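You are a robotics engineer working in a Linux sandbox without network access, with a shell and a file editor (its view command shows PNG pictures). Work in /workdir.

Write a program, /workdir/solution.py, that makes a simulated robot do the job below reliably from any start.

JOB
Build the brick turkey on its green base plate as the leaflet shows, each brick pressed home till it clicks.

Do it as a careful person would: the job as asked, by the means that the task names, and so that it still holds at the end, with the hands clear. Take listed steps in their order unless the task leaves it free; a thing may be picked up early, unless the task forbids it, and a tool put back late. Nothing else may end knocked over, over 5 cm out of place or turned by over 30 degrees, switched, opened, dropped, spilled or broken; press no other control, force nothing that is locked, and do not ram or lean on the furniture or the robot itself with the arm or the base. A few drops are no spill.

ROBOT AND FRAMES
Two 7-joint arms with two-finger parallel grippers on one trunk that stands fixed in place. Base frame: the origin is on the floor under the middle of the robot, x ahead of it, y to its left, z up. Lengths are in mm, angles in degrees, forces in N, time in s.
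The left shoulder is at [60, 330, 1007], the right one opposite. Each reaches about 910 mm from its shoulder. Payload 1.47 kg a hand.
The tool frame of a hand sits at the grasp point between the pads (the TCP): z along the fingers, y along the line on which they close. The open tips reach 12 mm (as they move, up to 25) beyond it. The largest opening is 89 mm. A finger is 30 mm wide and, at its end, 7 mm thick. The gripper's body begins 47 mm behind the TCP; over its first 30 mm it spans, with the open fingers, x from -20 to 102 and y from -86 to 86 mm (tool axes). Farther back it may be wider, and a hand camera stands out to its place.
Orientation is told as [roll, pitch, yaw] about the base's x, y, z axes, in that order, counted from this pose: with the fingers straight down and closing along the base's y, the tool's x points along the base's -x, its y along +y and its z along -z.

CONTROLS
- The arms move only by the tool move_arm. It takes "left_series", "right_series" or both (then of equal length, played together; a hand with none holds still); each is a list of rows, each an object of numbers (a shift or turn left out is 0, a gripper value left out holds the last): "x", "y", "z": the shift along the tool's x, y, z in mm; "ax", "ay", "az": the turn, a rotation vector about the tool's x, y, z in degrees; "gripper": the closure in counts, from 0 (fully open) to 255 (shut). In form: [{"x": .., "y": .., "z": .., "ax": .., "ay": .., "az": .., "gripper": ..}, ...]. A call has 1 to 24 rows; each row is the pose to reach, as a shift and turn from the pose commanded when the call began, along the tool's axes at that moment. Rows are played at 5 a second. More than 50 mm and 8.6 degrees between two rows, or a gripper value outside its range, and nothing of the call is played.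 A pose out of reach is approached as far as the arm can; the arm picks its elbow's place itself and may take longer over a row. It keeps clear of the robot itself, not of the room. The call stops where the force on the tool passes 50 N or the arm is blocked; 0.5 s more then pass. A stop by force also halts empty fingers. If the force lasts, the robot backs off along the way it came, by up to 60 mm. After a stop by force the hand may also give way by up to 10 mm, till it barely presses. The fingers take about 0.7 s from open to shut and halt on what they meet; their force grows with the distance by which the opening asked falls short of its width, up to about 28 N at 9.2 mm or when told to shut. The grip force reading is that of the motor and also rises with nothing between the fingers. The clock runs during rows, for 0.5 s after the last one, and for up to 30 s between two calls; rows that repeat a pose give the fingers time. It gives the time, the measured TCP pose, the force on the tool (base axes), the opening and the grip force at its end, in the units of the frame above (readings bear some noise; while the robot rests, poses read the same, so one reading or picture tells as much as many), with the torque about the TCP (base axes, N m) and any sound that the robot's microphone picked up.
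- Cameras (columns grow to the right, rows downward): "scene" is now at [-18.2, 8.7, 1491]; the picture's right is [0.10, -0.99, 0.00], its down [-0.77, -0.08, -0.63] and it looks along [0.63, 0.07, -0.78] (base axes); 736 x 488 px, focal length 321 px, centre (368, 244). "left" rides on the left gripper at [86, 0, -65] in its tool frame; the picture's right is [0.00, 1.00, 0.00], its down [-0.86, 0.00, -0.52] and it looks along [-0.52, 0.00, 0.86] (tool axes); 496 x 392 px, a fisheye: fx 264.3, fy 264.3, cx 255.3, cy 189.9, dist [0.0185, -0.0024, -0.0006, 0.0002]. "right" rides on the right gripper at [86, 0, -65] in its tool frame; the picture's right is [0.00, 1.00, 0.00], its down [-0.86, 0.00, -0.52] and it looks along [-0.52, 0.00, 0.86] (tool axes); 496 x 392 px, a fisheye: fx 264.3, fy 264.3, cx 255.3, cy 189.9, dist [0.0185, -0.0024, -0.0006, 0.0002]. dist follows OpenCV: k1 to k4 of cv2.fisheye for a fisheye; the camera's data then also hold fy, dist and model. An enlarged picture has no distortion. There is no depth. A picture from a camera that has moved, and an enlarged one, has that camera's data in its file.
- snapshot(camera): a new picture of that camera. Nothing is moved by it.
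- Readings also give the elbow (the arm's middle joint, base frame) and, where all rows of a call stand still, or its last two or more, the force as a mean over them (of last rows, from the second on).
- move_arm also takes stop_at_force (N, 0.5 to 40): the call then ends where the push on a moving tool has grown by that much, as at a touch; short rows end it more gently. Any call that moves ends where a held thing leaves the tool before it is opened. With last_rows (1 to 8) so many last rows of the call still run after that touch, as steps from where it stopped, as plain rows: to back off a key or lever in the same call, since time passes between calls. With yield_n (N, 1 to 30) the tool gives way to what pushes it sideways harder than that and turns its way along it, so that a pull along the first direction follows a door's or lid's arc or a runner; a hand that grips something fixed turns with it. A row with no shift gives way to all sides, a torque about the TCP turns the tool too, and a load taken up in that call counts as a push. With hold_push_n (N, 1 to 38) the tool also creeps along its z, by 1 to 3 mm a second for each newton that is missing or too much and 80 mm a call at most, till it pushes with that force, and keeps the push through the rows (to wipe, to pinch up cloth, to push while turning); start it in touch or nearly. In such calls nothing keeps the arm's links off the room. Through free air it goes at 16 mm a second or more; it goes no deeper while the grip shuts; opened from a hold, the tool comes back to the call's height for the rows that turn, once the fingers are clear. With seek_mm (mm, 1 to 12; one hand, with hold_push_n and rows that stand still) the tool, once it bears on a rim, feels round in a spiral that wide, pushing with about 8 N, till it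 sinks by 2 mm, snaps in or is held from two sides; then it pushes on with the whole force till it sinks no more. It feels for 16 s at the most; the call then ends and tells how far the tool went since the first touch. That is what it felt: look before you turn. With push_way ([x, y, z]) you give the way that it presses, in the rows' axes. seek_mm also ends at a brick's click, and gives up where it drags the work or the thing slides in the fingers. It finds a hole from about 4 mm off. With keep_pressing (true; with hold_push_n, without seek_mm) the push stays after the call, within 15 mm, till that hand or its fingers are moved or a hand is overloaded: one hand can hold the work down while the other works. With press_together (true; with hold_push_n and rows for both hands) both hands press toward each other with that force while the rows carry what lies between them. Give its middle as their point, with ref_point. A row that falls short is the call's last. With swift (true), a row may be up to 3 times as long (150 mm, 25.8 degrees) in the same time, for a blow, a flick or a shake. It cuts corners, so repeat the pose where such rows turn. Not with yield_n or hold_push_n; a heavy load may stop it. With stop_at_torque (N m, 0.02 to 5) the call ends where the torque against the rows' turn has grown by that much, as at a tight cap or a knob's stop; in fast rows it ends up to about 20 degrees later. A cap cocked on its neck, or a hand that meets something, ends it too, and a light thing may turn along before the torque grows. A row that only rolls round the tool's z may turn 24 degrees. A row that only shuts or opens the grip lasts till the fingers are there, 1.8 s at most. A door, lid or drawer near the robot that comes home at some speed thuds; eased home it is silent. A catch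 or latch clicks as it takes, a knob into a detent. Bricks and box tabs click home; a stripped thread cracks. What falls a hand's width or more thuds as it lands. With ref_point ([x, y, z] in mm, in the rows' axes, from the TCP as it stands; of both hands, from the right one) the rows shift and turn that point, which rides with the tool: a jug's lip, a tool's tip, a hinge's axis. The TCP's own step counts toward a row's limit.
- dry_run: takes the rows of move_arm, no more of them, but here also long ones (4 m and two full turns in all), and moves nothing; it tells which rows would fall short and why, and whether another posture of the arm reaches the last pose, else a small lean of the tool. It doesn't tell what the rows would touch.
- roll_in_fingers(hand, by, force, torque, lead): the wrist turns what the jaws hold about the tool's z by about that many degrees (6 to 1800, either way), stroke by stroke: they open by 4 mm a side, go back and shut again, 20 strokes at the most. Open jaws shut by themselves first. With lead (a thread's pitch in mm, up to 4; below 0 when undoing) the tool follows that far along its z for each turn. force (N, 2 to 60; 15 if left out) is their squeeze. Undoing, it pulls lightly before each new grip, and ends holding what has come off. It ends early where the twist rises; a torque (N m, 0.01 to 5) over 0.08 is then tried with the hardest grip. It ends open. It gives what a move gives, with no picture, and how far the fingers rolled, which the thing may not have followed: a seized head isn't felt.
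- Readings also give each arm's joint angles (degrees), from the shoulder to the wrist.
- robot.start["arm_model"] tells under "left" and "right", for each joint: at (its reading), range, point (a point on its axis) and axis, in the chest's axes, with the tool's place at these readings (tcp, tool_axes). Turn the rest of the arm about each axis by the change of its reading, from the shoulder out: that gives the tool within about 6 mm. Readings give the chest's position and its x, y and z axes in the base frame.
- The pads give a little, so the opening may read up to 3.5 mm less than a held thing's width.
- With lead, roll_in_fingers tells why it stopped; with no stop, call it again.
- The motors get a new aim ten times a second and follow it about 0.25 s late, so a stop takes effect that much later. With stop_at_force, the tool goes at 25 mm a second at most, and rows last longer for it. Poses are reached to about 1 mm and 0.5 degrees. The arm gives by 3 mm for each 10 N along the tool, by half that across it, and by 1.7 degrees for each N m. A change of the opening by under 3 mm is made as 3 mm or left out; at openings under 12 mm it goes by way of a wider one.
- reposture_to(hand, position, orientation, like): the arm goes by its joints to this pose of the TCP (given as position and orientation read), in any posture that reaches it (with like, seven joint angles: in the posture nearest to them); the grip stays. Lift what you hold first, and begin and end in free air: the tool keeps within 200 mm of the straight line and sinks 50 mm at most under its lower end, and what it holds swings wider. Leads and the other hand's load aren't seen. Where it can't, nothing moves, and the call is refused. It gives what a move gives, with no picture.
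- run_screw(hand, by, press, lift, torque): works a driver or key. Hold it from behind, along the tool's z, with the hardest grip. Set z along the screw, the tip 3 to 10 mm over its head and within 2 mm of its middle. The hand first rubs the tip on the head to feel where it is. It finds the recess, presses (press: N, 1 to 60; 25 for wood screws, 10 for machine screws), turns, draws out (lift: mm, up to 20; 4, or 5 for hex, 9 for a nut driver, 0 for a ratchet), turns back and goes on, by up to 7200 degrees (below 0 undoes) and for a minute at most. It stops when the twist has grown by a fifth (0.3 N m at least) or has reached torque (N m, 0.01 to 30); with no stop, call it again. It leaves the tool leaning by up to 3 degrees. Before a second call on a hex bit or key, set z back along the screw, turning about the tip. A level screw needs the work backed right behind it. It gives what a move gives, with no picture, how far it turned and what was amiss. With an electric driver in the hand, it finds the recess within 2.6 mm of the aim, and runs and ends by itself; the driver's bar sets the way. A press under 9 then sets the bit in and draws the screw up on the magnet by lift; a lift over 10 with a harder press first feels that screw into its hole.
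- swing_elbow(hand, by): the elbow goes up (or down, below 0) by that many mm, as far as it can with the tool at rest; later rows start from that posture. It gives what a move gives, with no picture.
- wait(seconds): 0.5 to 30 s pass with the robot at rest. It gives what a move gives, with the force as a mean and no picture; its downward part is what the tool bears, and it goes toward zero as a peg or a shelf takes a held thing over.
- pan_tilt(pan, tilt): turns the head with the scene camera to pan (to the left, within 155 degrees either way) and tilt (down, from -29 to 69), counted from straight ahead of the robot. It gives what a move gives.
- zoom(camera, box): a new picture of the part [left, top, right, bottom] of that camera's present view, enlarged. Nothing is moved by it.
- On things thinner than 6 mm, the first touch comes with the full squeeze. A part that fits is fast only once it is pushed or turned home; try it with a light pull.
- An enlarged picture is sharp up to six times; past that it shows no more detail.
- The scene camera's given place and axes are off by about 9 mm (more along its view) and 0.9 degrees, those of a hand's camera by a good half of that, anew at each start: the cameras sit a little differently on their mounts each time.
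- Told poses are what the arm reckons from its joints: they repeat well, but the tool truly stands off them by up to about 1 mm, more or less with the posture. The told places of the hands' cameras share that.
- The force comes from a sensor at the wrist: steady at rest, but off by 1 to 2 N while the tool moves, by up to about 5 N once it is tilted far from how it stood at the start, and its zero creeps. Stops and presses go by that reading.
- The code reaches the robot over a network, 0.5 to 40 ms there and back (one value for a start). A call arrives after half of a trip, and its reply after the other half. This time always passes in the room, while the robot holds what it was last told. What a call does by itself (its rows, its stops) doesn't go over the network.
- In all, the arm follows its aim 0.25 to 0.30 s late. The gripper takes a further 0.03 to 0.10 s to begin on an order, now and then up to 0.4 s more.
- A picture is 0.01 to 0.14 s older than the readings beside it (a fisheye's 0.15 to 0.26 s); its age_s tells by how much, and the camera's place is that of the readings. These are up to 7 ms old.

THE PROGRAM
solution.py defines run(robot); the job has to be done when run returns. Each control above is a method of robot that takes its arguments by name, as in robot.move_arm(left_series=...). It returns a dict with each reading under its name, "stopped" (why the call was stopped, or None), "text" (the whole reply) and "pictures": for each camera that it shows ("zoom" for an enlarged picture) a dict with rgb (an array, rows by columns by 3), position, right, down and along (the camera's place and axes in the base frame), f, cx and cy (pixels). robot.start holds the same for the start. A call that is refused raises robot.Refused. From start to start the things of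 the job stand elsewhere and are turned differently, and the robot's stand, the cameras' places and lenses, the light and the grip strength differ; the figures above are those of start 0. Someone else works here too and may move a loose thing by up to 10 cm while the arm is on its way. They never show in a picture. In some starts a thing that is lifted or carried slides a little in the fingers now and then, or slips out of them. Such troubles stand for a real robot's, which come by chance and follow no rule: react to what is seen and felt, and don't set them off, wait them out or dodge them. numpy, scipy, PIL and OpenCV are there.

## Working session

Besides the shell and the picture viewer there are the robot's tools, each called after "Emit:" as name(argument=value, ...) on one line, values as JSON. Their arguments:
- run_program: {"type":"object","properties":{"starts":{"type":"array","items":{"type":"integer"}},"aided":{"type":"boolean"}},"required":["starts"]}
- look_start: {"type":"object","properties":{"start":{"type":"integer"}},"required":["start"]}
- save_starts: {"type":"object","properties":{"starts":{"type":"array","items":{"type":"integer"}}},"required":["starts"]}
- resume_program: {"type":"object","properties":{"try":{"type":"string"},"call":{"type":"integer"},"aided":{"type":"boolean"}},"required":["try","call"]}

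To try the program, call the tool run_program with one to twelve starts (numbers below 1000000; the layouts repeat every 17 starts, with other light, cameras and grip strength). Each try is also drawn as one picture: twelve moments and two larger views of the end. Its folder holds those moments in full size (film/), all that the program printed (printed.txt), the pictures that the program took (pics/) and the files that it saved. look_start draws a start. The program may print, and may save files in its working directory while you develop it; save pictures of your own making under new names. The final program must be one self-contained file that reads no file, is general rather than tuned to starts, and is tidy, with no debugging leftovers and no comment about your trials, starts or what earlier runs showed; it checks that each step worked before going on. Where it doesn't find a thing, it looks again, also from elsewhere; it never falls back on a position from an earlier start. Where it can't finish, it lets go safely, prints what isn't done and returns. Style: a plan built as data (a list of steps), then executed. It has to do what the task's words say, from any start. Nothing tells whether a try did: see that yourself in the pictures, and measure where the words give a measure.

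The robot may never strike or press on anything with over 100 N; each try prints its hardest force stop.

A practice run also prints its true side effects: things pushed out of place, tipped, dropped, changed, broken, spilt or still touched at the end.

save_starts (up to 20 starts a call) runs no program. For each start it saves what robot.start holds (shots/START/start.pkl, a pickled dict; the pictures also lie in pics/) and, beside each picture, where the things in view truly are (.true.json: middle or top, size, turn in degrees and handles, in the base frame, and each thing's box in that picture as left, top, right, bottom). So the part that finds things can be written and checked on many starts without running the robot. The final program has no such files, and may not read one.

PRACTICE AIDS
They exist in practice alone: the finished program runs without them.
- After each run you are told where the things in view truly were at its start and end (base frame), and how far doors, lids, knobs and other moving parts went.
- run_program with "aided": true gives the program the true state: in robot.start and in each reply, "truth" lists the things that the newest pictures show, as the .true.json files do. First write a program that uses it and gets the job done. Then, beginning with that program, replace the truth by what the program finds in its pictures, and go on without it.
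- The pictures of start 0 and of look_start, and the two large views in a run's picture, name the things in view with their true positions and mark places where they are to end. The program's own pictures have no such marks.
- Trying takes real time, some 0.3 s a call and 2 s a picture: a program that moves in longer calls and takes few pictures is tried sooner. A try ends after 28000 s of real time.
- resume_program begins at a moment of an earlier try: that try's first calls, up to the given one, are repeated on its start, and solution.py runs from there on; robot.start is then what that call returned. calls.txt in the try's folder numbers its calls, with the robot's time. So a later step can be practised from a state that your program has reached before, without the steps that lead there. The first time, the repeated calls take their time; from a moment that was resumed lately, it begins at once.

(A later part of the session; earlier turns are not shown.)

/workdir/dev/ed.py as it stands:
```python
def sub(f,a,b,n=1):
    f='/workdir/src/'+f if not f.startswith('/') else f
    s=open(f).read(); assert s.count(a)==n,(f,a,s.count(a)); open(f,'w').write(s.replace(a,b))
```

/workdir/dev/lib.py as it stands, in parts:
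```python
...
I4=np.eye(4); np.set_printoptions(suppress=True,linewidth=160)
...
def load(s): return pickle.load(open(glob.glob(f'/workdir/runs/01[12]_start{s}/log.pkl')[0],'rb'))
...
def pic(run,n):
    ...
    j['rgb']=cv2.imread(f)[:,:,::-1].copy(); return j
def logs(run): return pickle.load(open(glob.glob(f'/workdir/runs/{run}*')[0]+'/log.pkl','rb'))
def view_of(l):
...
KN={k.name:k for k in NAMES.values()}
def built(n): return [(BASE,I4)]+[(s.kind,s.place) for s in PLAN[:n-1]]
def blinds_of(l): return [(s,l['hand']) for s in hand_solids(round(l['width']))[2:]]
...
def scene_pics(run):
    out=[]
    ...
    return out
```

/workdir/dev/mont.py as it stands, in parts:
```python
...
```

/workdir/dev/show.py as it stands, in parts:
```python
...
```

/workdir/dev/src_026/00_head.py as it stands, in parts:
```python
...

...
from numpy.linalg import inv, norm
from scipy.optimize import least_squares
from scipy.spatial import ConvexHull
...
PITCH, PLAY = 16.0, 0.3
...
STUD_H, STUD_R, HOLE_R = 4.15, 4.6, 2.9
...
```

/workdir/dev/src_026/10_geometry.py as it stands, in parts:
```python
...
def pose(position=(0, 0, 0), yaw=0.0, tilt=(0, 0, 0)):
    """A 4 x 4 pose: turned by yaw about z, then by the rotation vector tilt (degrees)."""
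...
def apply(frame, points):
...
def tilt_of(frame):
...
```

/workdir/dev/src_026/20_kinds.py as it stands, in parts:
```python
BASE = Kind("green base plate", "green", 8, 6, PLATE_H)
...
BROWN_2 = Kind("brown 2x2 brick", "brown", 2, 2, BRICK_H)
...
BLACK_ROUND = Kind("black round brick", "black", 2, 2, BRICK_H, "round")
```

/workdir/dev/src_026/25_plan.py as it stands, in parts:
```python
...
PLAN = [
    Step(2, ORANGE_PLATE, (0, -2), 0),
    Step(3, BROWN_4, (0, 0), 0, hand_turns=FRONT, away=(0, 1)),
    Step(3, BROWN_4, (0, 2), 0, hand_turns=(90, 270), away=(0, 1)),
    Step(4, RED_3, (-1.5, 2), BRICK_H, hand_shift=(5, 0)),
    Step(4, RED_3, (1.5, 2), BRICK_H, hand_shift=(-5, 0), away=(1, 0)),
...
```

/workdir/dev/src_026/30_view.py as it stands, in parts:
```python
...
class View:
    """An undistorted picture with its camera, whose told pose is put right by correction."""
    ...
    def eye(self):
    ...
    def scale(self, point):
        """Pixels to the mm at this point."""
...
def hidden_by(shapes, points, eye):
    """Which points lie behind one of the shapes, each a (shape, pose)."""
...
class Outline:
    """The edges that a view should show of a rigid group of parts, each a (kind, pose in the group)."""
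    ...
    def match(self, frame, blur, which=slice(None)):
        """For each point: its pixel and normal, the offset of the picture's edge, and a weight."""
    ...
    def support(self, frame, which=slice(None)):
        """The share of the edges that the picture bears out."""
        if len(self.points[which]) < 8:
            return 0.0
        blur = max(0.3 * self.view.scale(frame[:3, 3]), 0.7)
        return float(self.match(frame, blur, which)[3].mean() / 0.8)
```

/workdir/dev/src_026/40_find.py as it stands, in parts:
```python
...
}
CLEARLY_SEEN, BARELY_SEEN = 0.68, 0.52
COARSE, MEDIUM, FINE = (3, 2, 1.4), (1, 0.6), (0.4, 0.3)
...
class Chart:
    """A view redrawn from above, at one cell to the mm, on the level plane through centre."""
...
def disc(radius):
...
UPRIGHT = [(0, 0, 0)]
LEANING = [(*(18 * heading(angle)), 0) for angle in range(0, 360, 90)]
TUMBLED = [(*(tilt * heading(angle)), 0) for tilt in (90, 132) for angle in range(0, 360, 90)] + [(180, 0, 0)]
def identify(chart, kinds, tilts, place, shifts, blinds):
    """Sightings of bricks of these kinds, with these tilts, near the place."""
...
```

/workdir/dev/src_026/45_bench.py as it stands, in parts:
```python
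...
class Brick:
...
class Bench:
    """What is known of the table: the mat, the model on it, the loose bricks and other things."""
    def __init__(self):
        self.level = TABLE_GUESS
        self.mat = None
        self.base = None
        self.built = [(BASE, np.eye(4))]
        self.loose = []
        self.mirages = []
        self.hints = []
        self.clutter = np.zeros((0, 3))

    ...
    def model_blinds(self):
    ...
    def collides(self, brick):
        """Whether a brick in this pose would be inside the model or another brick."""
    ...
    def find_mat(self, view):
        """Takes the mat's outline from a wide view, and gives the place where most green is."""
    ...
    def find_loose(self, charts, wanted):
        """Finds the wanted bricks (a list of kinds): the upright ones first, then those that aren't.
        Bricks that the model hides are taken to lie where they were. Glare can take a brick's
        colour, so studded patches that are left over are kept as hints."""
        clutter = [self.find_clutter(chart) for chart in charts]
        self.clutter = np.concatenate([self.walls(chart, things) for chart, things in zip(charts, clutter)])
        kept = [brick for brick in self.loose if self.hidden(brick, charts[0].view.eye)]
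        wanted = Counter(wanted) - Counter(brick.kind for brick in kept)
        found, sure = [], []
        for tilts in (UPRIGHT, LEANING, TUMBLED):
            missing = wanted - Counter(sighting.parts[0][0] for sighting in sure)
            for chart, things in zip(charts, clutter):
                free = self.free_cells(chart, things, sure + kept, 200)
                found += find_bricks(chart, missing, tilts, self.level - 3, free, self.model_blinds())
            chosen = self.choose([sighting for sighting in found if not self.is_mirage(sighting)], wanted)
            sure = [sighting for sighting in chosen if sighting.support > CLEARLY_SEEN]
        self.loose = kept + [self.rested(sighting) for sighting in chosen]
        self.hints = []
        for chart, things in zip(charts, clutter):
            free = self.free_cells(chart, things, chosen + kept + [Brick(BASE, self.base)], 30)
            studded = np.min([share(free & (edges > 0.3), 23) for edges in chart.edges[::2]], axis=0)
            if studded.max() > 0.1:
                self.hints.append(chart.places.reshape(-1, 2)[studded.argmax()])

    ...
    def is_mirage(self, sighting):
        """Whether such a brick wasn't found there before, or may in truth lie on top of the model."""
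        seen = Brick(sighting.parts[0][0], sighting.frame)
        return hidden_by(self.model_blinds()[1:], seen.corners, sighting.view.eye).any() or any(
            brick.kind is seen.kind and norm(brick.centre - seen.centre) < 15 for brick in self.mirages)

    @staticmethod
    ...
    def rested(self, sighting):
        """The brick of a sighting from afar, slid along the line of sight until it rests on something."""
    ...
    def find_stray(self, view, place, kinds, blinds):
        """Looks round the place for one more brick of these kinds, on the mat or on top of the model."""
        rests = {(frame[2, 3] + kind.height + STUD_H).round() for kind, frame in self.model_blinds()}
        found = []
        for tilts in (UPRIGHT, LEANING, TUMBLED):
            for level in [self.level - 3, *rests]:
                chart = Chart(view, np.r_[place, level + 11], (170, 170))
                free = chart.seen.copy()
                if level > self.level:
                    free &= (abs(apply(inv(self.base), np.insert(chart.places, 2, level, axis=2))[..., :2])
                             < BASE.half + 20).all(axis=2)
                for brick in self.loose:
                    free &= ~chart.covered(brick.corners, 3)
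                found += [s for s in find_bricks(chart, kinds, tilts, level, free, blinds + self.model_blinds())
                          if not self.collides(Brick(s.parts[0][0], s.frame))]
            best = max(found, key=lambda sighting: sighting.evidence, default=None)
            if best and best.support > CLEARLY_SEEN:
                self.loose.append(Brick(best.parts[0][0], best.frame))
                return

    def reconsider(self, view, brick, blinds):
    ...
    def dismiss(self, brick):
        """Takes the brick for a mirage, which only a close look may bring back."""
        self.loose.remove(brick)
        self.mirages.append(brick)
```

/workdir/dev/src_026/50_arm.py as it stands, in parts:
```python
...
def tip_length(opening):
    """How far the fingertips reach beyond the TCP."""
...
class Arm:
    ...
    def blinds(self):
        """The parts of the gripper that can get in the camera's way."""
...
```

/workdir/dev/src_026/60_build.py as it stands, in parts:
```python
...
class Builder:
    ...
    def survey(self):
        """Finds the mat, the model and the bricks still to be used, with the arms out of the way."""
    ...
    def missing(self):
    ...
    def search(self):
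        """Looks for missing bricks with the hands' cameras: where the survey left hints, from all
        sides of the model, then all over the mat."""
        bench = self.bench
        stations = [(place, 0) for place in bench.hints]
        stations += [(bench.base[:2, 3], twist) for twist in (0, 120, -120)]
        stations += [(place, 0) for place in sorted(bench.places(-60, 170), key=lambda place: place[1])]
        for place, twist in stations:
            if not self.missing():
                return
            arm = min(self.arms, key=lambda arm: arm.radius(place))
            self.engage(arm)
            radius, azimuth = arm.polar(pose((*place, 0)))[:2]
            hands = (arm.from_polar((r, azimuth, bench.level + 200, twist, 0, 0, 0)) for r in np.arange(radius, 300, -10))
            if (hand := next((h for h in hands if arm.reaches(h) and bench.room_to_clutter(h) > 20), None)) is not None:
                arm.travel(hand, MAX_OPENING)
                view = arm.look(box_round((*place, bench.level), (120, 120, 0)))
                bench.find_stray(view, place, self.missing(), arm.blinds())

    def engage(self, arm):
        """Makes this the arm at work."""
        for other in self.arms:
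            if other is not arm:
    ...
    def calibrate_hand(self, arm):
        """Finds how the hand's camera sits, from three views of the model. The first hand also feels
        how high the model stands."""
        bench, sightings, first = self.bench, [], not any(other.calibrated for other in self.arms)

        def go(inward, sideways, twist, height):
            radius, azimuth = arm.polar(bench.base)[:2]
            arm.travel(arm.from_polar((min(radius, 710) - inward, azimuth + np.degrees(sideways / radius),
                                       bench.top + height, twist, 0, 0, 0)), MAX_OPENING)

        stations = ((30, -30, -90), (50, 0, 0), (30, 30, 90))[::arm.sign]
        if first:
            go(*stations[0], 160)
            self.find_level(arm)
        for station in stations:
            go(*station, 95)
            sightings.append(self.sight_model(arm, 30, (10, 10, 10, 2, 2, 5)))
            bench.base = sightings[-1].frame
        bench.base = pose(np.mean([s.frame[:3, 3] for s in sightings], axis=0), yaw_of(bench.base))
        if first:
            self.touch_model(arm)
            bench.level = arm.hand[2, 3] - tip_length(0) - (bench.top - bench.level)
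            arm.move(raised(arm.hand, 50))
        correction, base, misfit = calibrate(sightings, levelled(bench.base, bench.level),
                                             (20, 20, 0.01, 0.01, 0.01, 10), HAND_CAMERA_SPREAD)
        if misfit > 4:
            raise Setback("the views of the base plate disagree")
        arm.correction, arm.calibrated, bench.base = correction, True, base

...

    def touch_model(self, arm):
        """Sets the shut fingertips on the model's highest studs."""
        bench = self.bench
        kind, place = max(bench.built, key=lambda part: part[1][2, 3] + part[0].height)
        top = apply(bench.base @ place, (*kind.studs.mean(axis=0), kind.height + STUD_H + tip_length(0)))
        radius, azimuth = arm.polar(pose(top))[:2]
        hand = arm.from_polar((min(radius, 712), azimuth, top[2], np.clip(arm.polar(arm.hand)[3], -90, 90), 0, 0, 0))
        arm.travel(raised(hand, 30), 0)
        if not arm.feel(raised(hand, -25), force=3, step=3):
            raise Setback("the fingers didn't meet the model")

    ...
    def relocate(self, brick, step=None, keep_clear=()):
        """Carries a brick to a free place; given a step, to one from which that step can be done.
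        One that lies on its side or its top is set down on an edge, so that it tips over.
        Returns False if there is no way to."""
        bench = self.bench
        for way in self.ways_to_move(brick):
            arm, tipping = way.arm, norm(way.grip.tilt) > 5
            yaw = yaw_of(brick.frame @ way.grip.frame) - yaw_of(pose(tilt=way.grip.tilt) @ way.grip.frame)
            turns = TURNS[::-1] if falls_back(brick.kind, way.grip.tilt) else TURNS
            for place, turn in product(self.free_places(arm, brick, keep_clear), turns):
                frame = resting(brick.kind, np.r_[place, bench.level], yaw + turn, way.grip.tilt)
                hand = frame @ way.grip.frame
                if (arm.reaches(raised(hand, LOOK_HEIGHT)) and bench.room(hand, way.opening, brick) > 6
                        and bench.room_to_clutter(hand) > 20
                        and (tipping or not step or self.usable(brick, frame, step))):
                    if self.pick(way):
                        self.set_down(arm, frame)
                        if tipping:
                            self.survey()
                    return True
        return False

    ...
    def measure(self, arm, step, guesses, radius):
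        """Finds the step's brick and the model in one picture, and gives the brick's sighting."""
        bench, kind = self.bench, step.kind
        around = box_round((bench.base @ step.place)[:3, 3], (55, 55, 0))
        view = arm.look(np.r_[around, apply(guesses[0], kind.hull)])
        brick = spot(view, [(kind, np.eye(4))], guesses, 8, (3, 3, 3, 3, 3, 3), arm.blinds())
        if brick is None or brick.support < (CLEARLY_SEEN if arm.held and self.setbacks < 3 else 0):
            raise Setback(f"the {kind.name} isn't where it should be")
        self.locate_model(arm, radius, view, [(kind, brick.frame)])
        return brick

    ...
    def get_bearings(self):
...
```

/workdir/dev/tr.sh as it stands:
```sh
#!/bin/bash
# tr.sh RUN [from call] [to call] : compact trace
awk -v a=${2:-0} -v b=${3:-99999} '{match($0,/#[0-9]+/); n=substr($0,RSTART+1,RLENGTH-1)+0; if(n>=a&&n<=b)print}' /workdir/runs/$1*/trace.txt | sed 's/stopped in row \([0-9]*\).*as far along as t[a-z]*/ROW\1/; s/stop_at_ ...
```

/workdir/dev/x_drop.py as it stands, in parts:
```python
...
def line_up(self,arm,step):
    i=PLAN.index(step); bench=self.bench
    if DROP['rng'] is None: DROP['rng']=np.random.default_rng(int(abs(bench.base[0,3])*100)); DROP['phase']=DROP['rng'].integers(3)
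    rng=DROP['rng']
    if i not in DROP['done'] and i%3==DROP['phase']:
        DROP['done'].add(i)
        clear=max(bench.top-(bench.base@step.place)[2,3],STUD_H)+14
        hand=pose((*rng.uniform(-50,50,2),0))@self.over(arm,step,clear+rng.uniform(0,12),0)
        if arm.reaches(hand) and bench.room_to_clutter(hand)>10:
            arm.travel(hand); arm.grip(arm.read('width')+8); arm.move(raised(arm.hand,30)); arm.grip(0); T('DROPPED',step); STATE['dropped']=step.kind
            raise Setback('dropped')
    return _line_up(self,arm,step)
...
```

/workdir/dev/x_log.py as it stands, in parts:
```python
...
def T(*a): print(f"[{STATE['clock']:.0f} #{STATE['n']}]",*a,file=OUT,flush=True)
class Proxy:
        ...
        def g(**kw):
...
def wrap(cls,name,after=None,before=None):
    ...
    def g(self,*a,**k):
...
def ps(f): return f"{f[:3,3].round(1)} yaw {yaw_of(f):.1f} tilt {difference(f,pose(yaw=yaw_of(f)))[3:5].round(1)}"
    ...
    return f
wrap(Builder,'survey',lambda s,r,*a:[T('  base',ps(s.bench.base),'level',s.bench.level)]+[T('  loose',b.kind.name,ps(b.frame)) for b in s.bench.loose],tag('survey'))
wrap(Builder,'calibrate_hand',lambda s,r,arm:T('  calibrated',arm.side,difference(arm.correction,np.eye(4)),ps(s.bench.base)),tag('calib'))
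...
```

```bash
cd /workdir/dev && for d in ../runs/02[356]_*; do echo -n "$(basename $d) $(grep -m1 calibrated $d/trace.txt | sed 's/  */ /g' | cut -d' ' -f4-30 | cut -c1-90)"; echo; done; W=170 ./tr.sh 026_start42 22 38 | cut -c1-170; C=4 S=400 python3 show.py 026_start42 365r 370r 381r 441r
```

```text
023_start18 left [-2.12 3.09 -3.44 0.46 0.68 0.67] [720.3 74.8 748.1] yaw 104.3 tilt [ 0. -0.]
023_start19 right [-2.29 4.56 1.76 0.28 0.25 0.51] [633.2 -3.3 747.2] yaw 147.4 tilt [0. 0.]
023_start20 right [ 0.28 2.06 -2.71 -0.09 0.42 0.45] [599.8 -30.3 748.2] yaw 46.6 tilt [-0. -0.]
023_start21 right [-0.73 -4.39 -3.17 0.2 -0.35 -0.37] [ 628.7 -100.4 748.5] yaw 149.7 tilt [-0. -0.]
023_start26 left [ 8.14 -1.23 8.82 0.51 -0.3 -0.01] [600.4 3.2 747.8] yaw 53.6 tilt [0. 0.]
023_start29 right [-2.3 -1.25 -3.72 -0.42 -0.31 -0.41] [687. -88.9 747.8] yaw 46.7 tilt [-0. 0.]
023_start30 right [ 1.03 0.21 -3.74 -0.34 -0.42 0.35] [658.7 -84.7 748. ] yaw 60.3 tilt [ 0. -0.]
023_start33 left [-3.79 -2.08 -9.2 -0.24 0.18 -0.66] [635.8 108.9 746.8] yaw 155.7 tilt [-0. 0.]
025_start22 right [ 1.94 -4.42 12.13 0.01 0.4 0.11] [516.1 -41.7 748.5] yaw 8.0 tilt [0. 0.]
025_start23 right [-2.13 1.78 -4.97 0.35 0.24 -0.26] [456.2 -38.4 748.6] yaw 82.3 tilt [ 0. -0.]
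025_start24 right [ -0.8 2.39 -10.78 -0.38 0.26 -0.29] [565. -7.4 747.8] yaw 26.5 tilt [ 0. -0.]
025_start27 right [-1.18 7.97 -7.43 -0.15 -0.31 0.01] [555.1 -25.2 748. ] yaw 90.1 tilt [-0. -0.]
025_start31 left [ 3.87 -4.33 -8.65 0.08 0.7 -0.54] [585.8 81.2 748.4] yaw 81.4 tilt [-0. 0.]
025_start35 left [ 4.4 3.83 8.38 -0.11 0.2 0.4 ] [720. 74.2 748.2] yaw 104.1 tilt [-0. 0.]
026_start36 right [-1.94 -2.45 -0.4 0.27 -0.08 -0.34] [634.1 -3.9 748.2] yaw 147.8 tilt [0. 0.]
026_start37 right [ 3.4 -3.27 3.58 -0.58 0.46 -0.19] [598.3 -29.9 747.6] yaw 46.8 tilt [-0. 0.]
026_start38 right [ 1.82 -0.34 2.7 -0.2 -0.27 0.03] [628. -99.2 747.9] yaw 149.8 tilt [-0. -0.]
026_start39 right [-1.21 0.6 -1.87 0.25 -0.48 0.88] [515.4 -42. 747.4] yaw 8.1 tilt [0. 0.]
026_start40 right [ 0.14 -7.43 2.66 -0. -0.03 0.01] [457.2 -40.4 748.2] yaw 82.1 tilt [-0. -0.]
026_start41 right [ 1.01 -2.03 -9.68 -0.19 -0.28 0.27] [564.2 -7.1 748. ] yaw 26.3 tilt [-0. -0.]
026_start42 left [-3.32 -3.18 -0.56 -0.2 0.45 -0.41] [665.6 94.3 745.4] yaw 85.0 tilt [0. 0.]
026_start43 left [-3.66 1. -3.75 -0.62 0.61 0. ] [601. 5.3 748.3] yaw 54.2 tilt [0. 0.]
026_start44 right [ 3.17 -6.85 -3.79 -0.47 0.72 -0.58] [555.6 -25.8 748.9] yaw 90.2 tilt [ 0. -0.]
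026_start45 left [ 1.03 -1.72 0.29 -0.47 0.03 0.37] [624.9 135.6 748. ] yaw 133.3 tilt [ 0. -0.]
026_start46 right [ 0.31 -1.13 2.85 -0. -0.51 -0.32] [686.6 -89. 748.4] yaw 46.5 tilt [-0. 0.]
026_start47 right [-3.16 -0.13 8.48 0.08 -0.43 0.38] [659.6 -85.1 748.1] yaw 60.6 tilt [-0. 0.]
[33 #23] spot green base plate 1 ('0.80 0.95', [3.9, -1.7, -0.6, 0.2, 0.6, 0.0], '[666.3 91.3 746.1] yaw 84.4 tilt [0.4 0.3]')
[33 #23] touch
[35 #24] move l 4 [664.8, 93.3, 811.4] [0.2, -0.3, -111.7] F [0.0, 0.0, 0.5] w 0.0 21.7 
[38 #25] move l 19 {'stop': 3} [664.6, 93.5, 780.1] [0.1, -0.2, -111.7] F [-0.3, 0.1, 0.7] w 0.0 21.4 ROW13 tool got 
[39 #26] move l 2 [664.6, 93.6, 830.1] [0.2, -0.2, -111.7] F [-0.3, 0.1, 0.3] w 0.0 21.3 
[39 #26] calibrated left [-3.32 -3.18 -0.56 -0.2 0.45 -0.41] [665.6 94.3 745.4] yaw 85.0 tilt [0. 0.]
[39 #26] survey
[44 #27] move l 19 [260.0, 500.2, 1000.6] [0.1, -0.1, 119.7] F [-0.3, 0.1, 0.3] w 0.0 21.6 
[45 #30] spot green base plate 1 ('0.92 0.94', [13.2, -10.8, -5.6, -0.5, -0.2, -0.1], '[678.7 83.5 739.7] yaw 84.9 tilt [-0.5 -0.2]')
[45 #34] base [665.6 94.3 745.3] yaw 85.0 tilt [0. 0.] level 745.35
[45 #34] loose orange 2x4 brick [ 537.8 -139.8 745.5] yaw 115.8 tilt [ 0.2 -0.5]
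[45 #34] loose orange 2x4 brick [558.9 362.5 745.6] yaw 56.5 tilt [ 0.4 -0.2]
[45 #34] loose orange 2x4 plate [467. 406.5 745.7] yaw 153.5 tilt [ 0.6 -0.5]
[45 #34] loose brown 2x4 brick [494.3 132.1 746.2] yaw 108.8 tilt [-0.6 -1.3]
[45 #34] loose yellow 2x4 brick [702.6 420.6 745.5] yaw 172.3 tilt [ 0.5 -0.1]
[45 #34] loose brown 2x4 brick [609.4 -69.4 746. ] yaw 84.1 tilt [ 0.5 -1.1]
[45 #34] loose brown 2x4 brick [ 624.9 -251.8 745.7] yaw 84.8 tilt [-0.1 -1.1]
[45 #34] loose red 2x3 brick [ 688.7 -178.8 745.5] yaw 130.3 tilt [-0.2 -0.2]
[45 #34] loose red 2x3 brick [720. 284.5 745.4] yaw 62.4 tilt [-0.2 -0.3]
[45 #34] loose yellow 2x3 plate [567.4 487.6 743.1] yaw 92.8 tilt [-11.4 -0.8]
[45 #34] loose brown 2x2 brick [639.7 205. 745.6] yaw -0.0 tilt [-0.1 -0.8]
[45 #34] loose yellow sloped brick [441.5 217.1 743.7] yaw 144.4 tilt [ -0.5 -14.4]
[45 #34] loose red 2x2 brick [704.4 476.8 738.6] yaw 79.6 tilt [ 0.6 -0.3]
[45 #34] loose yellow sloped brick [657. 315.7 745.5] yaw -74.6 tilt [ 0.3 -0.4]
[45 #34] loose black round brick [538.7 -59.7 745.6] yaw 56.8 tilt [ 0.1 -1. ]
[45 #34] do step 2 (orange 2x4 plate)
[45 #34] touch
[62 #35] move l 20 [665.7, 94.9, 826.9] [0.0, -0.2, 69.0] F [-0.3, 0.2, 0.2] w 0.0 21.3 
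[63 #36] move l 1 [665.3, 94.1, 811.0] [-0.1, -0.2, 69.0] F [0.0, 0.1, 0.4] w 0.0 21.6 
[66 #37] move l 19 {'stop': 3} [665.9, 93.7, 780.3] [0.0, -0.2, 69.0] F [-0.1, 0.3, 0.8] w 0.0 21.2 ROW13 tool got 
[71 #38] move l 20 {'push': 8} [587.2, 52.3, 780.2] [-0.6, -0.1, 69.1] F [2.1, 0.4, 7.7] w 0.0 21.7 
```

View /workdir/pics/a.png

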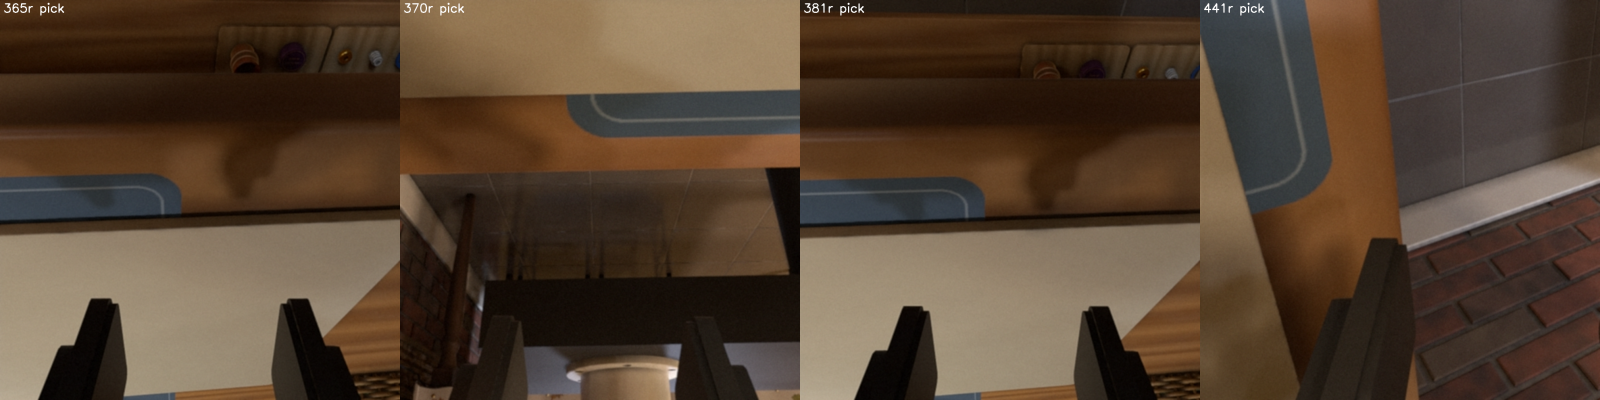

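```bash
cd /workdir/dev && cat > t_dir.py <<'E'
from lib import *
from scipy.linalg import eigvalsh
from collections import defaultdict
def worst(o,f):
    blur=max(0.3*o.view.scale(f[:3,3]),0.7); _,n,_,w=o.match(f,blur)
    return round(float(eigvalsh((n.T*w)@n,n.T@n+1e-6*np.eye(2))[0]/0.8),2)
if sys.argv[1]=='true':
    D=defaultdict(list)
    for d in sorted(glob.glob('/workdir/runs/026_*')):
        for l in pickle.load(open(d+'/log.pkl','rb')):
            v=None
            for name,n,f,s,b in l.get('spots',[]):
                if n==1 and name!=BASE.name and s>.68:
                    v=v or view_of(l); o=Outline(v,[(KN[name],I4)],f,blinds_of(l)); D[l['tag'],name].append((worst(o,f),round(s,2)))
    for k in sorted(D): print(k,len(D[k]),sorted(D[k])[:3],round(max(s-w for w,s in D[k]),2))
else:
    for run,n,c in (('026_start42',365,(441,368,748)),('026_start42',441,(402,360,748)),('026_start42',370,(405,356,748)),('025_start35',335,(638,175,748)),('025_start35',483,(633,106,748))):
        l=[l for l in logs(run) if l['n']==n][0]; v=view_of(l); k=BROWN_2 if '42' in run else KN[l['spots'][0][0]]
        ch=Chart(v,np.array(c)+[0,0,10],(100,100)); S=[s for tl in (UPRIGHT,LEANING,TUMBLED) for s in identify(ch,[k],tl,np.array(c,float),disc(24),blinds_of(l))]
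        print(run,n,[(round(tilt_of(s.frame)),round(s.support,2),worst(s.outline,s.frame),len(s.outline.points)) for s in sorted(S,key=lambda s:-s.support)[:4]])
    ALL=[s.kind for s in PLAN]
    for run,ns,W in [('026_start42',[357,358,359,360,361],[BROWN_2,BLACK_ROUND])]+[(r,scene_pics(r)[6:11],ALL) for r in ('026_start36','026_start39','026_start41','026_start44','023_start21','025_start23')]:
        if len(W)==2: ns=[n for n in scene_pics(run) if 355<n<362]; ns=[ns[1],ns[0]]+ns[2:]
        P=[pic(run,n) for n in ns]; b=Bench(); near=b.find_mat(View(P[1])); b.base=pose(near); b.level=748 
        c=np.r_[b.mat.mean(0),b.level]; charts=[Chart(View(p),c+[20,y,8],(260,260)) for p,y in zip(P[2:],(-360,0,360))]
        _ch=b.choose; keep={}
        def choose(f,w): r=_ch(f,w); keep['r']=r; keep['all']=f; return r
        b.choose=choose; b.find_loose(charts,W)
        print(run,sorted((worst(g.outline,g.frame),round(float(g.support),2),g.parts[0][0].name[:9],round(tilt_of(g.frame))) for g in keep['all' if len(W)==2 else 'r'])[:8 if len(W)==2 else 3],flush=True)
E
(python3 t_dir.py true > /tmp/m1.txt 2>&1 & python3 t_dir.py f > /tmp/m2.txt 2>&1; wait); cat /tmp/m1.txt /tmp/m2.txt
```

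```text
('attach', 'black round brick') 11 [(0.63, 0.71), (0.68, 0.73), (0.69, 0.73)] 0.08
('attach', 'brown 2x2 brick') 15 [(0.68, 0.78), (0.68, 0.78), (0.69, 0.75)] 0.1
('attach', 'brown 2x4 brick') 36 [(0.66, 0.77), (0.72, 0.81), (0.73, 0.83)] 0.11
('attach', 'orange 2x4 brick') 24 [(0.79, 0.8), (0.79, 0.82), (0.8, 0.83)] 0.05
('attach', 'orange 2x4 plate') 12 [(0.74, 0.76), (0.78, 0.81), (0.8, 0.86)] 0.06
('attach', 'red 2x2 brick') 12 [(0.69, 0.79), (0.72, 0.83), (0.74, 0.79)] 0.11
('attach', 'red 2x3 brick') 24 [(0.74, 0.81), (0.76, 0.83), (0.76, 0.84)] 0.08
('attach', 'yellow 2x3 plate') 12 [(0.77, 0.84), (0.78, 0.8), (0.78, 0.82)] 0.07
('attach', 'yellow 2x4 brick') 13 [(0.74, 0.78), (0.78, 0.81), (0.79, 0.8)] 0.06
('attach', 'yellow sloped brick') 28 [(0.7, 0.8), (0.72, 0.79), (0.73, 0.76)] 0.1
('calib', 'orange 2x4 plate') 6 [(0.79, 0.83), (0.87, 0.89), (0.87, 0.9)] 0.04
('calib', 'red 2x3 brick') 5 [(0.83, 0.86), (0.86, 0.9), (0.86, 0.9)] 0.04
('drive_home', 'brown 2x2 brick') 2 [(0.8, 0.86), (0.85, 0.88)] 0.06
('drive_home', 'brown 2x4 brick') 4 [(0.75, 0.79), (0.79, 0.79), (0.79, 0.81)] 0.04
('drive_home', 'orange 2x4 plate') 16 [(0.85, 0.89), (0.86, 0.89), (0.87, 0.9)] 0.04
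('drive_home', 'yellow 2x3 plate') 2 [(0.82, 0.84), (0.93, 0.93)] 0.02
('drive_home', 'yellow sloped brick') 4 [(0.68, 0.72), (0.77, 0.78), (0.78, 0.83)] 0.05
('pick', 'black round brick') 11 [(0.83, 0.85), (0.84, 0.86), (0.85, 0.86)] 0.03
('pick', 'brown 2x2 brick') 14 [(0.83, 0.88), (0.86, 0.87), (0.86, 0.88)] 0.05
('pick', 'brown 2x4 brick') 38 [(0.8, 0.84), (0.81, 0.82), (0.81, 0.84)] 0.04
('pick', 'orange 2x4 brick') 25 [(0.79, 0.83), (0.82, 0.86), (0.83, 0.86)] 0.05
('pick', 'orange 2x4 plate') 7 [(0.81, 0.84), (0.87, 0.88), (0.87, 0.89)] 0.03
('pick', 'red 2x2 brick') 17 [(0.75, 0.81), (0.77, 0.82), (0.79, 0.82)] 0.06
('pick', 'red 2x3 brick') 19 [(0.82, 0.87), (0.83, 0.85), (0.86, 0.89)] 0.05
('pick', 'yellow 2x3 plate') 15 [(0.83, 0.86), (0.85, 0.86), (0.85, 0.89)] 0.04
('pick', 'yellow 2x4 brick') 13 [(0.77, 0.81), (0.79, 0.84), (0.8, 0.84)] 0.05
('pick', 'yellow sloped brick') 28 [(0.78, 0.85), (0.79, 0.83), (0.79, 0.85)] 0.07
026_start42 365 [(34, 0.56, 0.18, 126), (32, 0.55, 0.2, 100), (26, 0.46, 0.14, 121), (145, 0.45, 0.02, 126)]
026_start42 441 [(132, 0.55, 0.48, 106), (134, 0.39, 0.26, 94), (133, 0.36, 0.22, 77), (16, 0.34, 0.21, 158)]
026_start42 370 [(28, 0.48, 0.46, 52), (179, 0.42, 0.4, 194), (179, 0.42, 0.4, 194), (179, 0.42, 0.4, 194)]
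025_start35 335 [(126, 0.97, 0.97, 84), (126, 0.97, 0.97, 84), (123, 0.78, 0.69, 118), (28, 0.53, 0.22, 120)]
025_start35 483 [(139, 0.95, 0.94, 148), (139, 0.95, 0.94, 148), (170, 0.72, 0.68, 170), (22, 0.54, 0.52, 160)]
026_start42 [(0.78, 0.81, 'black rou', 1), (0.84, 0.85, 'brown 2x2', 1)]
026_start36 [(0.62, 0.77, 'orange 2x', 1), (0.63, 0.76, 'orange 2x', 1), (0.65, 0.74, 'red 2x3 b', 1)]
026_start39 [(0.65, 0.71, 'orange 2x', 2), (0.71, 0.74, 'black rou', 1), (0.72, 0.79, 'orange 2x', 0)]
026_start41 [(0.69, 0.79, 'orange 2x', 1), (0.71, 0.78, 'orange 2x', 0), (0.71, 0.78, 'yellow 2x', 1)]
026_start44 [(0.68, 0.8, 'orange 2x', 0), (0.71, 0.75, 'yellow 2x', 2), (0.73, 0.8, 'yellow 2x', 1)]
023_start21 [(0.65, 0.71, 'orange 2x', 1), (0.71, 0.78, 'orange 2x', 1), (0.76, 0.79, 'orange 2x', 1)]
025_start23 [(0.67, 0.79, 'orange 2x', 1), (0.68, 0.72, 'yellow 2x', 5), (0.7, 0.78, 'yellow 2x', 1)]
```

```bash
cd /workdir/dev && python3 - <<'E'
from ed import sub
sub('00_head.py','from scipy.optimize','from scipy.linalg import eigvalsh\nfrom scipy.optimize')
sub('30_view.py','''        """The share of the edges that the picture bears out."""''','''        """The share of the edges that the picture bears out. It is little more than that in the
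        worst direction, so that a few parallel lines don't pass for a brick."""''')
sub('30_view.py','''        return float(self.match(frame, blur, which)[3].mean() / 0.8)''','''        _, normals, _, weights = self.match(frame, blur, which)
        worst = eigvalsh((normals.T * weights) @ normals, normals.T @ normals + 1e-6 * np.eye(2))[0]
        return float(min(weights.mean(), worst + 0.15) / 0.8)''')
sub('40_find.py','CLEARLY_SEEN, BARELY_SEEN = 0.68, 0.52','SURELY_SEEN, CLEARLY_SEEN, FAIRLY_SEEN, BARELY_SEEN = 0.85, 0.68, 0.64, 0.52')
sub('60_build.py','(CLEARLY_SEEN if arm.held and','(FAIRLY_SEEN if arm.held and')
sub('45_bench.py','''        self.hints = []
        self.clutter''','''        self.doubtful = []
        self.hints = []
        self.clutter''')
sub('45_bench.py','''        Bricks that the model hides are taken to lie where they were. Glare can take a brick's
        colour, so studded patches that are left over are kept as hints."""''','''        Bricks that the model hides are taken to lie where they were. A new one that seems to lie
        behind it may as well lie on top of it, and is doubtful, like one that is poorly seen.
        Glare can take a brick's colour, so studded patches that are left over are kept as hints."""''')
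sub('45_bench.py','''            sure = [sighting for sighting in chosen if sighting.support > CLEARLY_SEEN]
        self.loose = kept + [self.rested(sighting) for sighting in chosen]
''','''            sure = [sighting for sighting in chosen if sighting.support > CLEARLY_SEEN
                    and not hidden_by(self.model_blinds()[1:], sighting.corners, sighting.view.eye).any()]
        self.loose = kept + [self.rested(sighting) for sighting in sure]
        self.doubtful = [self.rested(sighting) for sighting in chosen if sighting not in sure]
''')
sub('45_bench.py','chosen + kept + [Brick(BASE','sure + kept + [Brick(BASE')
sub('45_bench.py','''        """Whether such a brick wasn't found there before, or may in truth lie on top of the model."""
        seen = Brick(sighting.parts[0][0], sighting.frame)
        return hidden_by(self.model_blinds()[1:], seen.corners, sighting.view.eye).any() or any(
            brick.kind is seen.kind and norm(brick.centre - seen.centre) < 15 for brick in self.mirages)
''','''        """Whether the sighting is too weak to be believed at a place where such a brick wasn't found."""
        seen = Brick(sighting.parts[0][0], sighting.frame)
        return sighting.support < SURELY_SEEN and any(
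            brick.kind is seen.kind and norm(brick.centre - seen.centre) < 20 for brick in self.mirages)
''')
sub('45_bench.py','''                          if not self.collides(Brick(s.parts[0][0], s.frame))]''','''                          if not (self.is_mirage(s) or self.collides(Brick(s.parts[0][0], s.frame)))]''')
sub('45_bench.py','''CLEARLY_SEEN:
            brick.frame = best.frame
''','''CLEARLY_SEEN:
            self.dismiss(brick)
            self.loose.append(Brick(brick.kind, best.frame))
''')
sub('45_bench.py','''        """Takes the brick for a mirage, which only a close look may bring back."""
''','''        """Takes the brick for a mirage."""
''')
sub('60_build.py','''            if not self.missing():
                return
''','''            if not self.missing():
                break
''')
sub('60_build.py','''                bench.find_stray(view, place, self.missing(), arm.blinds())
''','''                bench.find_stray(view, place, self.missing(), arm.blinds())
        for brick in bench.doubtful:
            if self.missing()[brick.kind] and not bench.collides(brick):
                bench.loose.append(brick)
''')
sub('60_build.py','''        sides of the model, then all over the mat."""
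        bench = self.bench
''','''        sides of the model, then all over the mat. Failing that, it takes the doubtful ones.
        After several setbacks, it doubts what the survey has seen of the step's brick, too."""
        bench = self.bench
        if self.setbacks > 2:
            bench.doubtful += [brick for brick in bench.loose if brick.kind is self.todo[0].kind]
            bench.loose = [brick for brick in bench.loose if brick not in bench.doubtful]
''')
sub('60_build.py','''    def touch_model(self, arm):
        """Sets the shut fingertips on the model's highest studs."""
        bench = self.bench
        kind, place = max(bench.built, key=lambda part: part[1][2, 3] + part[0].height)
        top = apply(bench.base @ place, (*kind.studs.mean(axis=0), kind.height + STUD_H + tip_length(0)))
''','''    def touch_model(self, arm, aside=0.0):
        """Sets the shut fingertips amid the model's highest studs, or half a pitch aside, right on one."""
        bench = self.bench
        kind, place = max(bench.built, key=lambda part: part[1][2, 3] + part[0].height)
        top = apply(bench.base @ place, (*(kind.studs.mean(axis=0) + aside), kind.height + STUD_H + tip_length(0)))
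''')
sub('60_build.py','''            self.touch_model(arm)
            bench.level =''','''            self.touch_model(arm, PITCH / 2)
            bench.level =''')
E
cat > t_re.py <<'E'
from lib import *
from collections import defaultdict
D=defaultdict(list)
for d in sys.argv[1:]:
    for l in logs(d):
        v=None; sp=l.get('spots',[])
        for i,(name,n,f,s,b) in enumerate(sp):
            if s<.6: continue
            v=v or view_of(l); isb=name==BASE.name
            bl=blinds_of(l)+([(KN[sp[0][0]],sp[0][2])] if isb and sp[0][0]!=name else [])
            o=Outline(v,built(n) if isb else [(KN[name],I4)],f,bl); D[l['tag'],'model' if isb else 'brick'].append((round(o.support(f),2),round(s,2),round(o.support(f,~o.detail),2),round(b,2)))
for k in sorted(D): print(k,len(D[k]),sorted(D[k])[:2],sorted(D[k],key=lambda x:x[2])[:3])
E
(python3 t_re.py 026_start{36,37,38,39,40,41} > /tmp/m1.txt 2>&1 & python3 t_re.py 026_start{42,43,44,45,46,47} > /tmp/m2.txt 2>&1; wait); cat /tmp/m1.txt /tmp/m2.txt
```

```text
('attach', 'brick') 92 [(0.71, 0.71, 0.7, 0.7), (0.74, 0.75, 0.68, 0.69)] [(0.74, 0.75, 0.68, 0.69), (0.71, 0.71, 0.7, 0.7), (0.76, 0.76, 0.71, 0.71)]
('attach', 'model') 92 [(0.72, 0.72, 0.75, 0.75), (0.74, 0.74, 0.71, 0.71)] [(0.79, 0.79, 0.7, 0.7), (0.74, 0.74, 0.71, 0.71), (0.77, 0.77, 0.74, 0.74)]
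('calib', 'brick') 6 [(0.83, 0.83, 0.96, 0.96), (0.89, 0.89, 0.96, 0.96)] [(0.91, 0.91, 0.95, 0.95), (0.89, 0.89, 0.96, 0.96), (0.83, 0.83, 0.96, 0.96)]
('calib', 'model') 18 [(0.78, 0.78, 0.64, 0.64), (0.79, 0.79, 0.74, 0.74)] [(0.78, 0.78, 0.64, 0.64), (0.79, 0.79, 0.74, 0.74), (0.79, 0.79, 0.77, 0.77)]
('drive_home', 'brick') 14 [(0.72, 0.72, 0.7, 0.7), (0.79, 0.79, 0.67, 0.67)] [(0.79, 0.79, 0.67, 0.67), (0.72, 0.72, 0.7, 0.7), (0.86, 0.86, 0.83, 0.83)]
('drive_home', 'model') 14 [(0.81, 0.81, 0.85, 0.85), (0.84, 0.84, 0.86, 0.86)] [(0.85, 0.85, 0.82, 0.82), (0.86, 0.86, 0.85, 0.85), (0.85, 0.85, 0.85, 0.85)]
('level', 'model') 37 [(0.63, 0.63, 0.79, 0.79), (0.69, 0.69, 0.63, 0.67)] [(0.69, 0.69, 0.63, 0.67), (0.74, 0.74, 0.75, 0.75), (0.74, 0.74, 0.75, 0.75)]
('pick', 'brick') 88 [(0.81, 0.81, 0.85, 0.85), (0.82, 0.82, 0.89, 0.89)] [(0.85, 0.85, 0.83, 0.83), (0.81, 0.81, 0.85, 0.85), (0.88, 0.88, 0.85, 0.85)]
('touch', 'model') 2 [(0.8, 0.8, 0.88, 0.88), (0.87, 0.87, 0.89, 0.89)] [(0.8, 0.8, 0.88, 0.88), (0.87, 0.87, 0.89, 0.89)]
('attach', 'brick') 95 [(0.72, 0.73, 0.75, 0.77), (0.73, 0.73, 0.73, 0.73)] [(0.73, 0.73, 0.73, 0.73), (0.72, 0.73, 0.75, 0.77), (0.77, 0.77, 0.77, 0.81)]
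('attach', 'model') 95 [(0.73, 0.73, 0.72, 0.72), (0.73, 0.73, 0.73, 0.73)] [(0.73, 0.73, 0.72, 0.72), (0.76, 0.76, 0.73, 0.73), (0.73, 0.73, 0.73, 0.73)]
('calib', 'brick') 5 [(0.86, 0.86, 0.93, 0.93), (0.9, 0.9, 0.93, 0.93)] [(0.86, 0.86, 0.93, 0.93), (0.9, 0.9, 0.93, 0.93), (0.92, 0.92, 0.96, 0.96)]
('calib', 'model') 18 [(0.72, 0.72, 0.87, 0.87), (0.77, 0.77, 0.75, 0.75)] [(0.77, 0.77, 0.75, 0.75), (0.8, 0.8, 0.77, 0.77), (0.8, 0.8, 0.8, 0.8)]
('drive_home', 'brick') 14 [(0.78, 0.78, 0.74, 0.74), (0.79, 0.79, 0.7, 0.7)] [(0.79, 0.79, 0.7, 0.7), (0.81, 0.81, 0.7, 0.7), (0.78, 0.78, 0.74, 0.74)]
('drive_home', 'model') 14 [(0.73, 0.73, 0.72, 0.72), (0.78, 0.78, 0.86, 0.86)] [(0.73, 0.73, 0.72, 0.72), (0.8, 0.8, 0.81, 0.81), (0.84, 0.84, 0.83, 0.83)]
('level', 'model') 37 [(0.74, 0.74, 0.81, 0.81), (0.74, 0.74, 0.81, 0.81)] [(0.81, 0.81, 0.68, 0.68), (0.77, 0.77, 0.69, 0.7), (0.77, 0.77, 0.69, 0.7)]
('pick', 'brick') 99 [(0.81, 0.81, 0.87, 0.87), (0.82, 0.82, 0.86, 0.86)] [(0.86, 0.86, 0.86, 0.86), (0.82, 0.82, 0.86, 0.86), (0.81, 0.81, 0.87, 0.87)]
('touch', 'model') 4 [(0.82, 0.82, 0.78, 0.79), (0.82, 0.82, 0.94, 0.94)] [(0.87, 0.87, 0.76, 0.76), (0.82, 0.82, 0.78, 0.79), (0.82, 0.82, 0.94, 0.94)]
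```

```bash
cd /workdir/dev && python3 - <<'E'
from ed import sub
sub('60_build.py','''                        if tipping:
                            self.survey()
''','''                        if tipping:
                            self.get_bearings()
''')
sub('/workdir/dev/x_drop.py','rng.uniform(-50,50,2)','rng.uniform(-1,1,2)*rng.choice([50,90])')
sub('/workdir/dev/x_drop.py','clear+rng.uniform(0,12)','clear+rng.uniform(0,35)')
E
sed -i "s/wrap(Builder,'survey',lambda s,r,\*a:\[T('  base',ps(s.bench.base),'level',s.bench.level)\]/wrap(Builder,'survey',lambda s,r,*a:[T('  base',ps(s.bench.base),'level',s.bench.level,'hints',s.bench.hints,'doubt',[(b.kind.name,ps(b.frame)) for b in s.bench.doubtful])]/" x_log.py
cat >> x_log.py <<'E'
wrap(Bench,'reconsider',lambda b,r,*a:T('  RECONSIDER',r,r and ps(b.loose[-1].frame)))
E
(python3 mock.py 3:1 0:3 > /tmp/m1.txt 2>&1 & python3 mock.py 7:5 10:7 > /tmp/m2.txt 2>&1; wait); cat /tmp/m1.txt /tmp/m2.txt; cd ..; dev/build.sh dev/x_log.py dev/x_drop.py
```

```text
3:1 The turkey is built.
     15 {'survey': 4, 'set_down': 2, 'tipped': 2} clock 421 cpu 10
0:3 The turkey is built.
     15 {'twist ': 1, 'survey': 4, 'drag': 69, 'set_down': 3, 'tipped': 2} clock 439 cpu 8
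7:5 The turkey is built.
     15 {'survey': 2} clock 378 cpu 7
10:7 The turkey is built.
     15 {'survey': 5, 'set_down': 3, 'tipped': 3} clock 438 cpu 10
1740 solution.py
```

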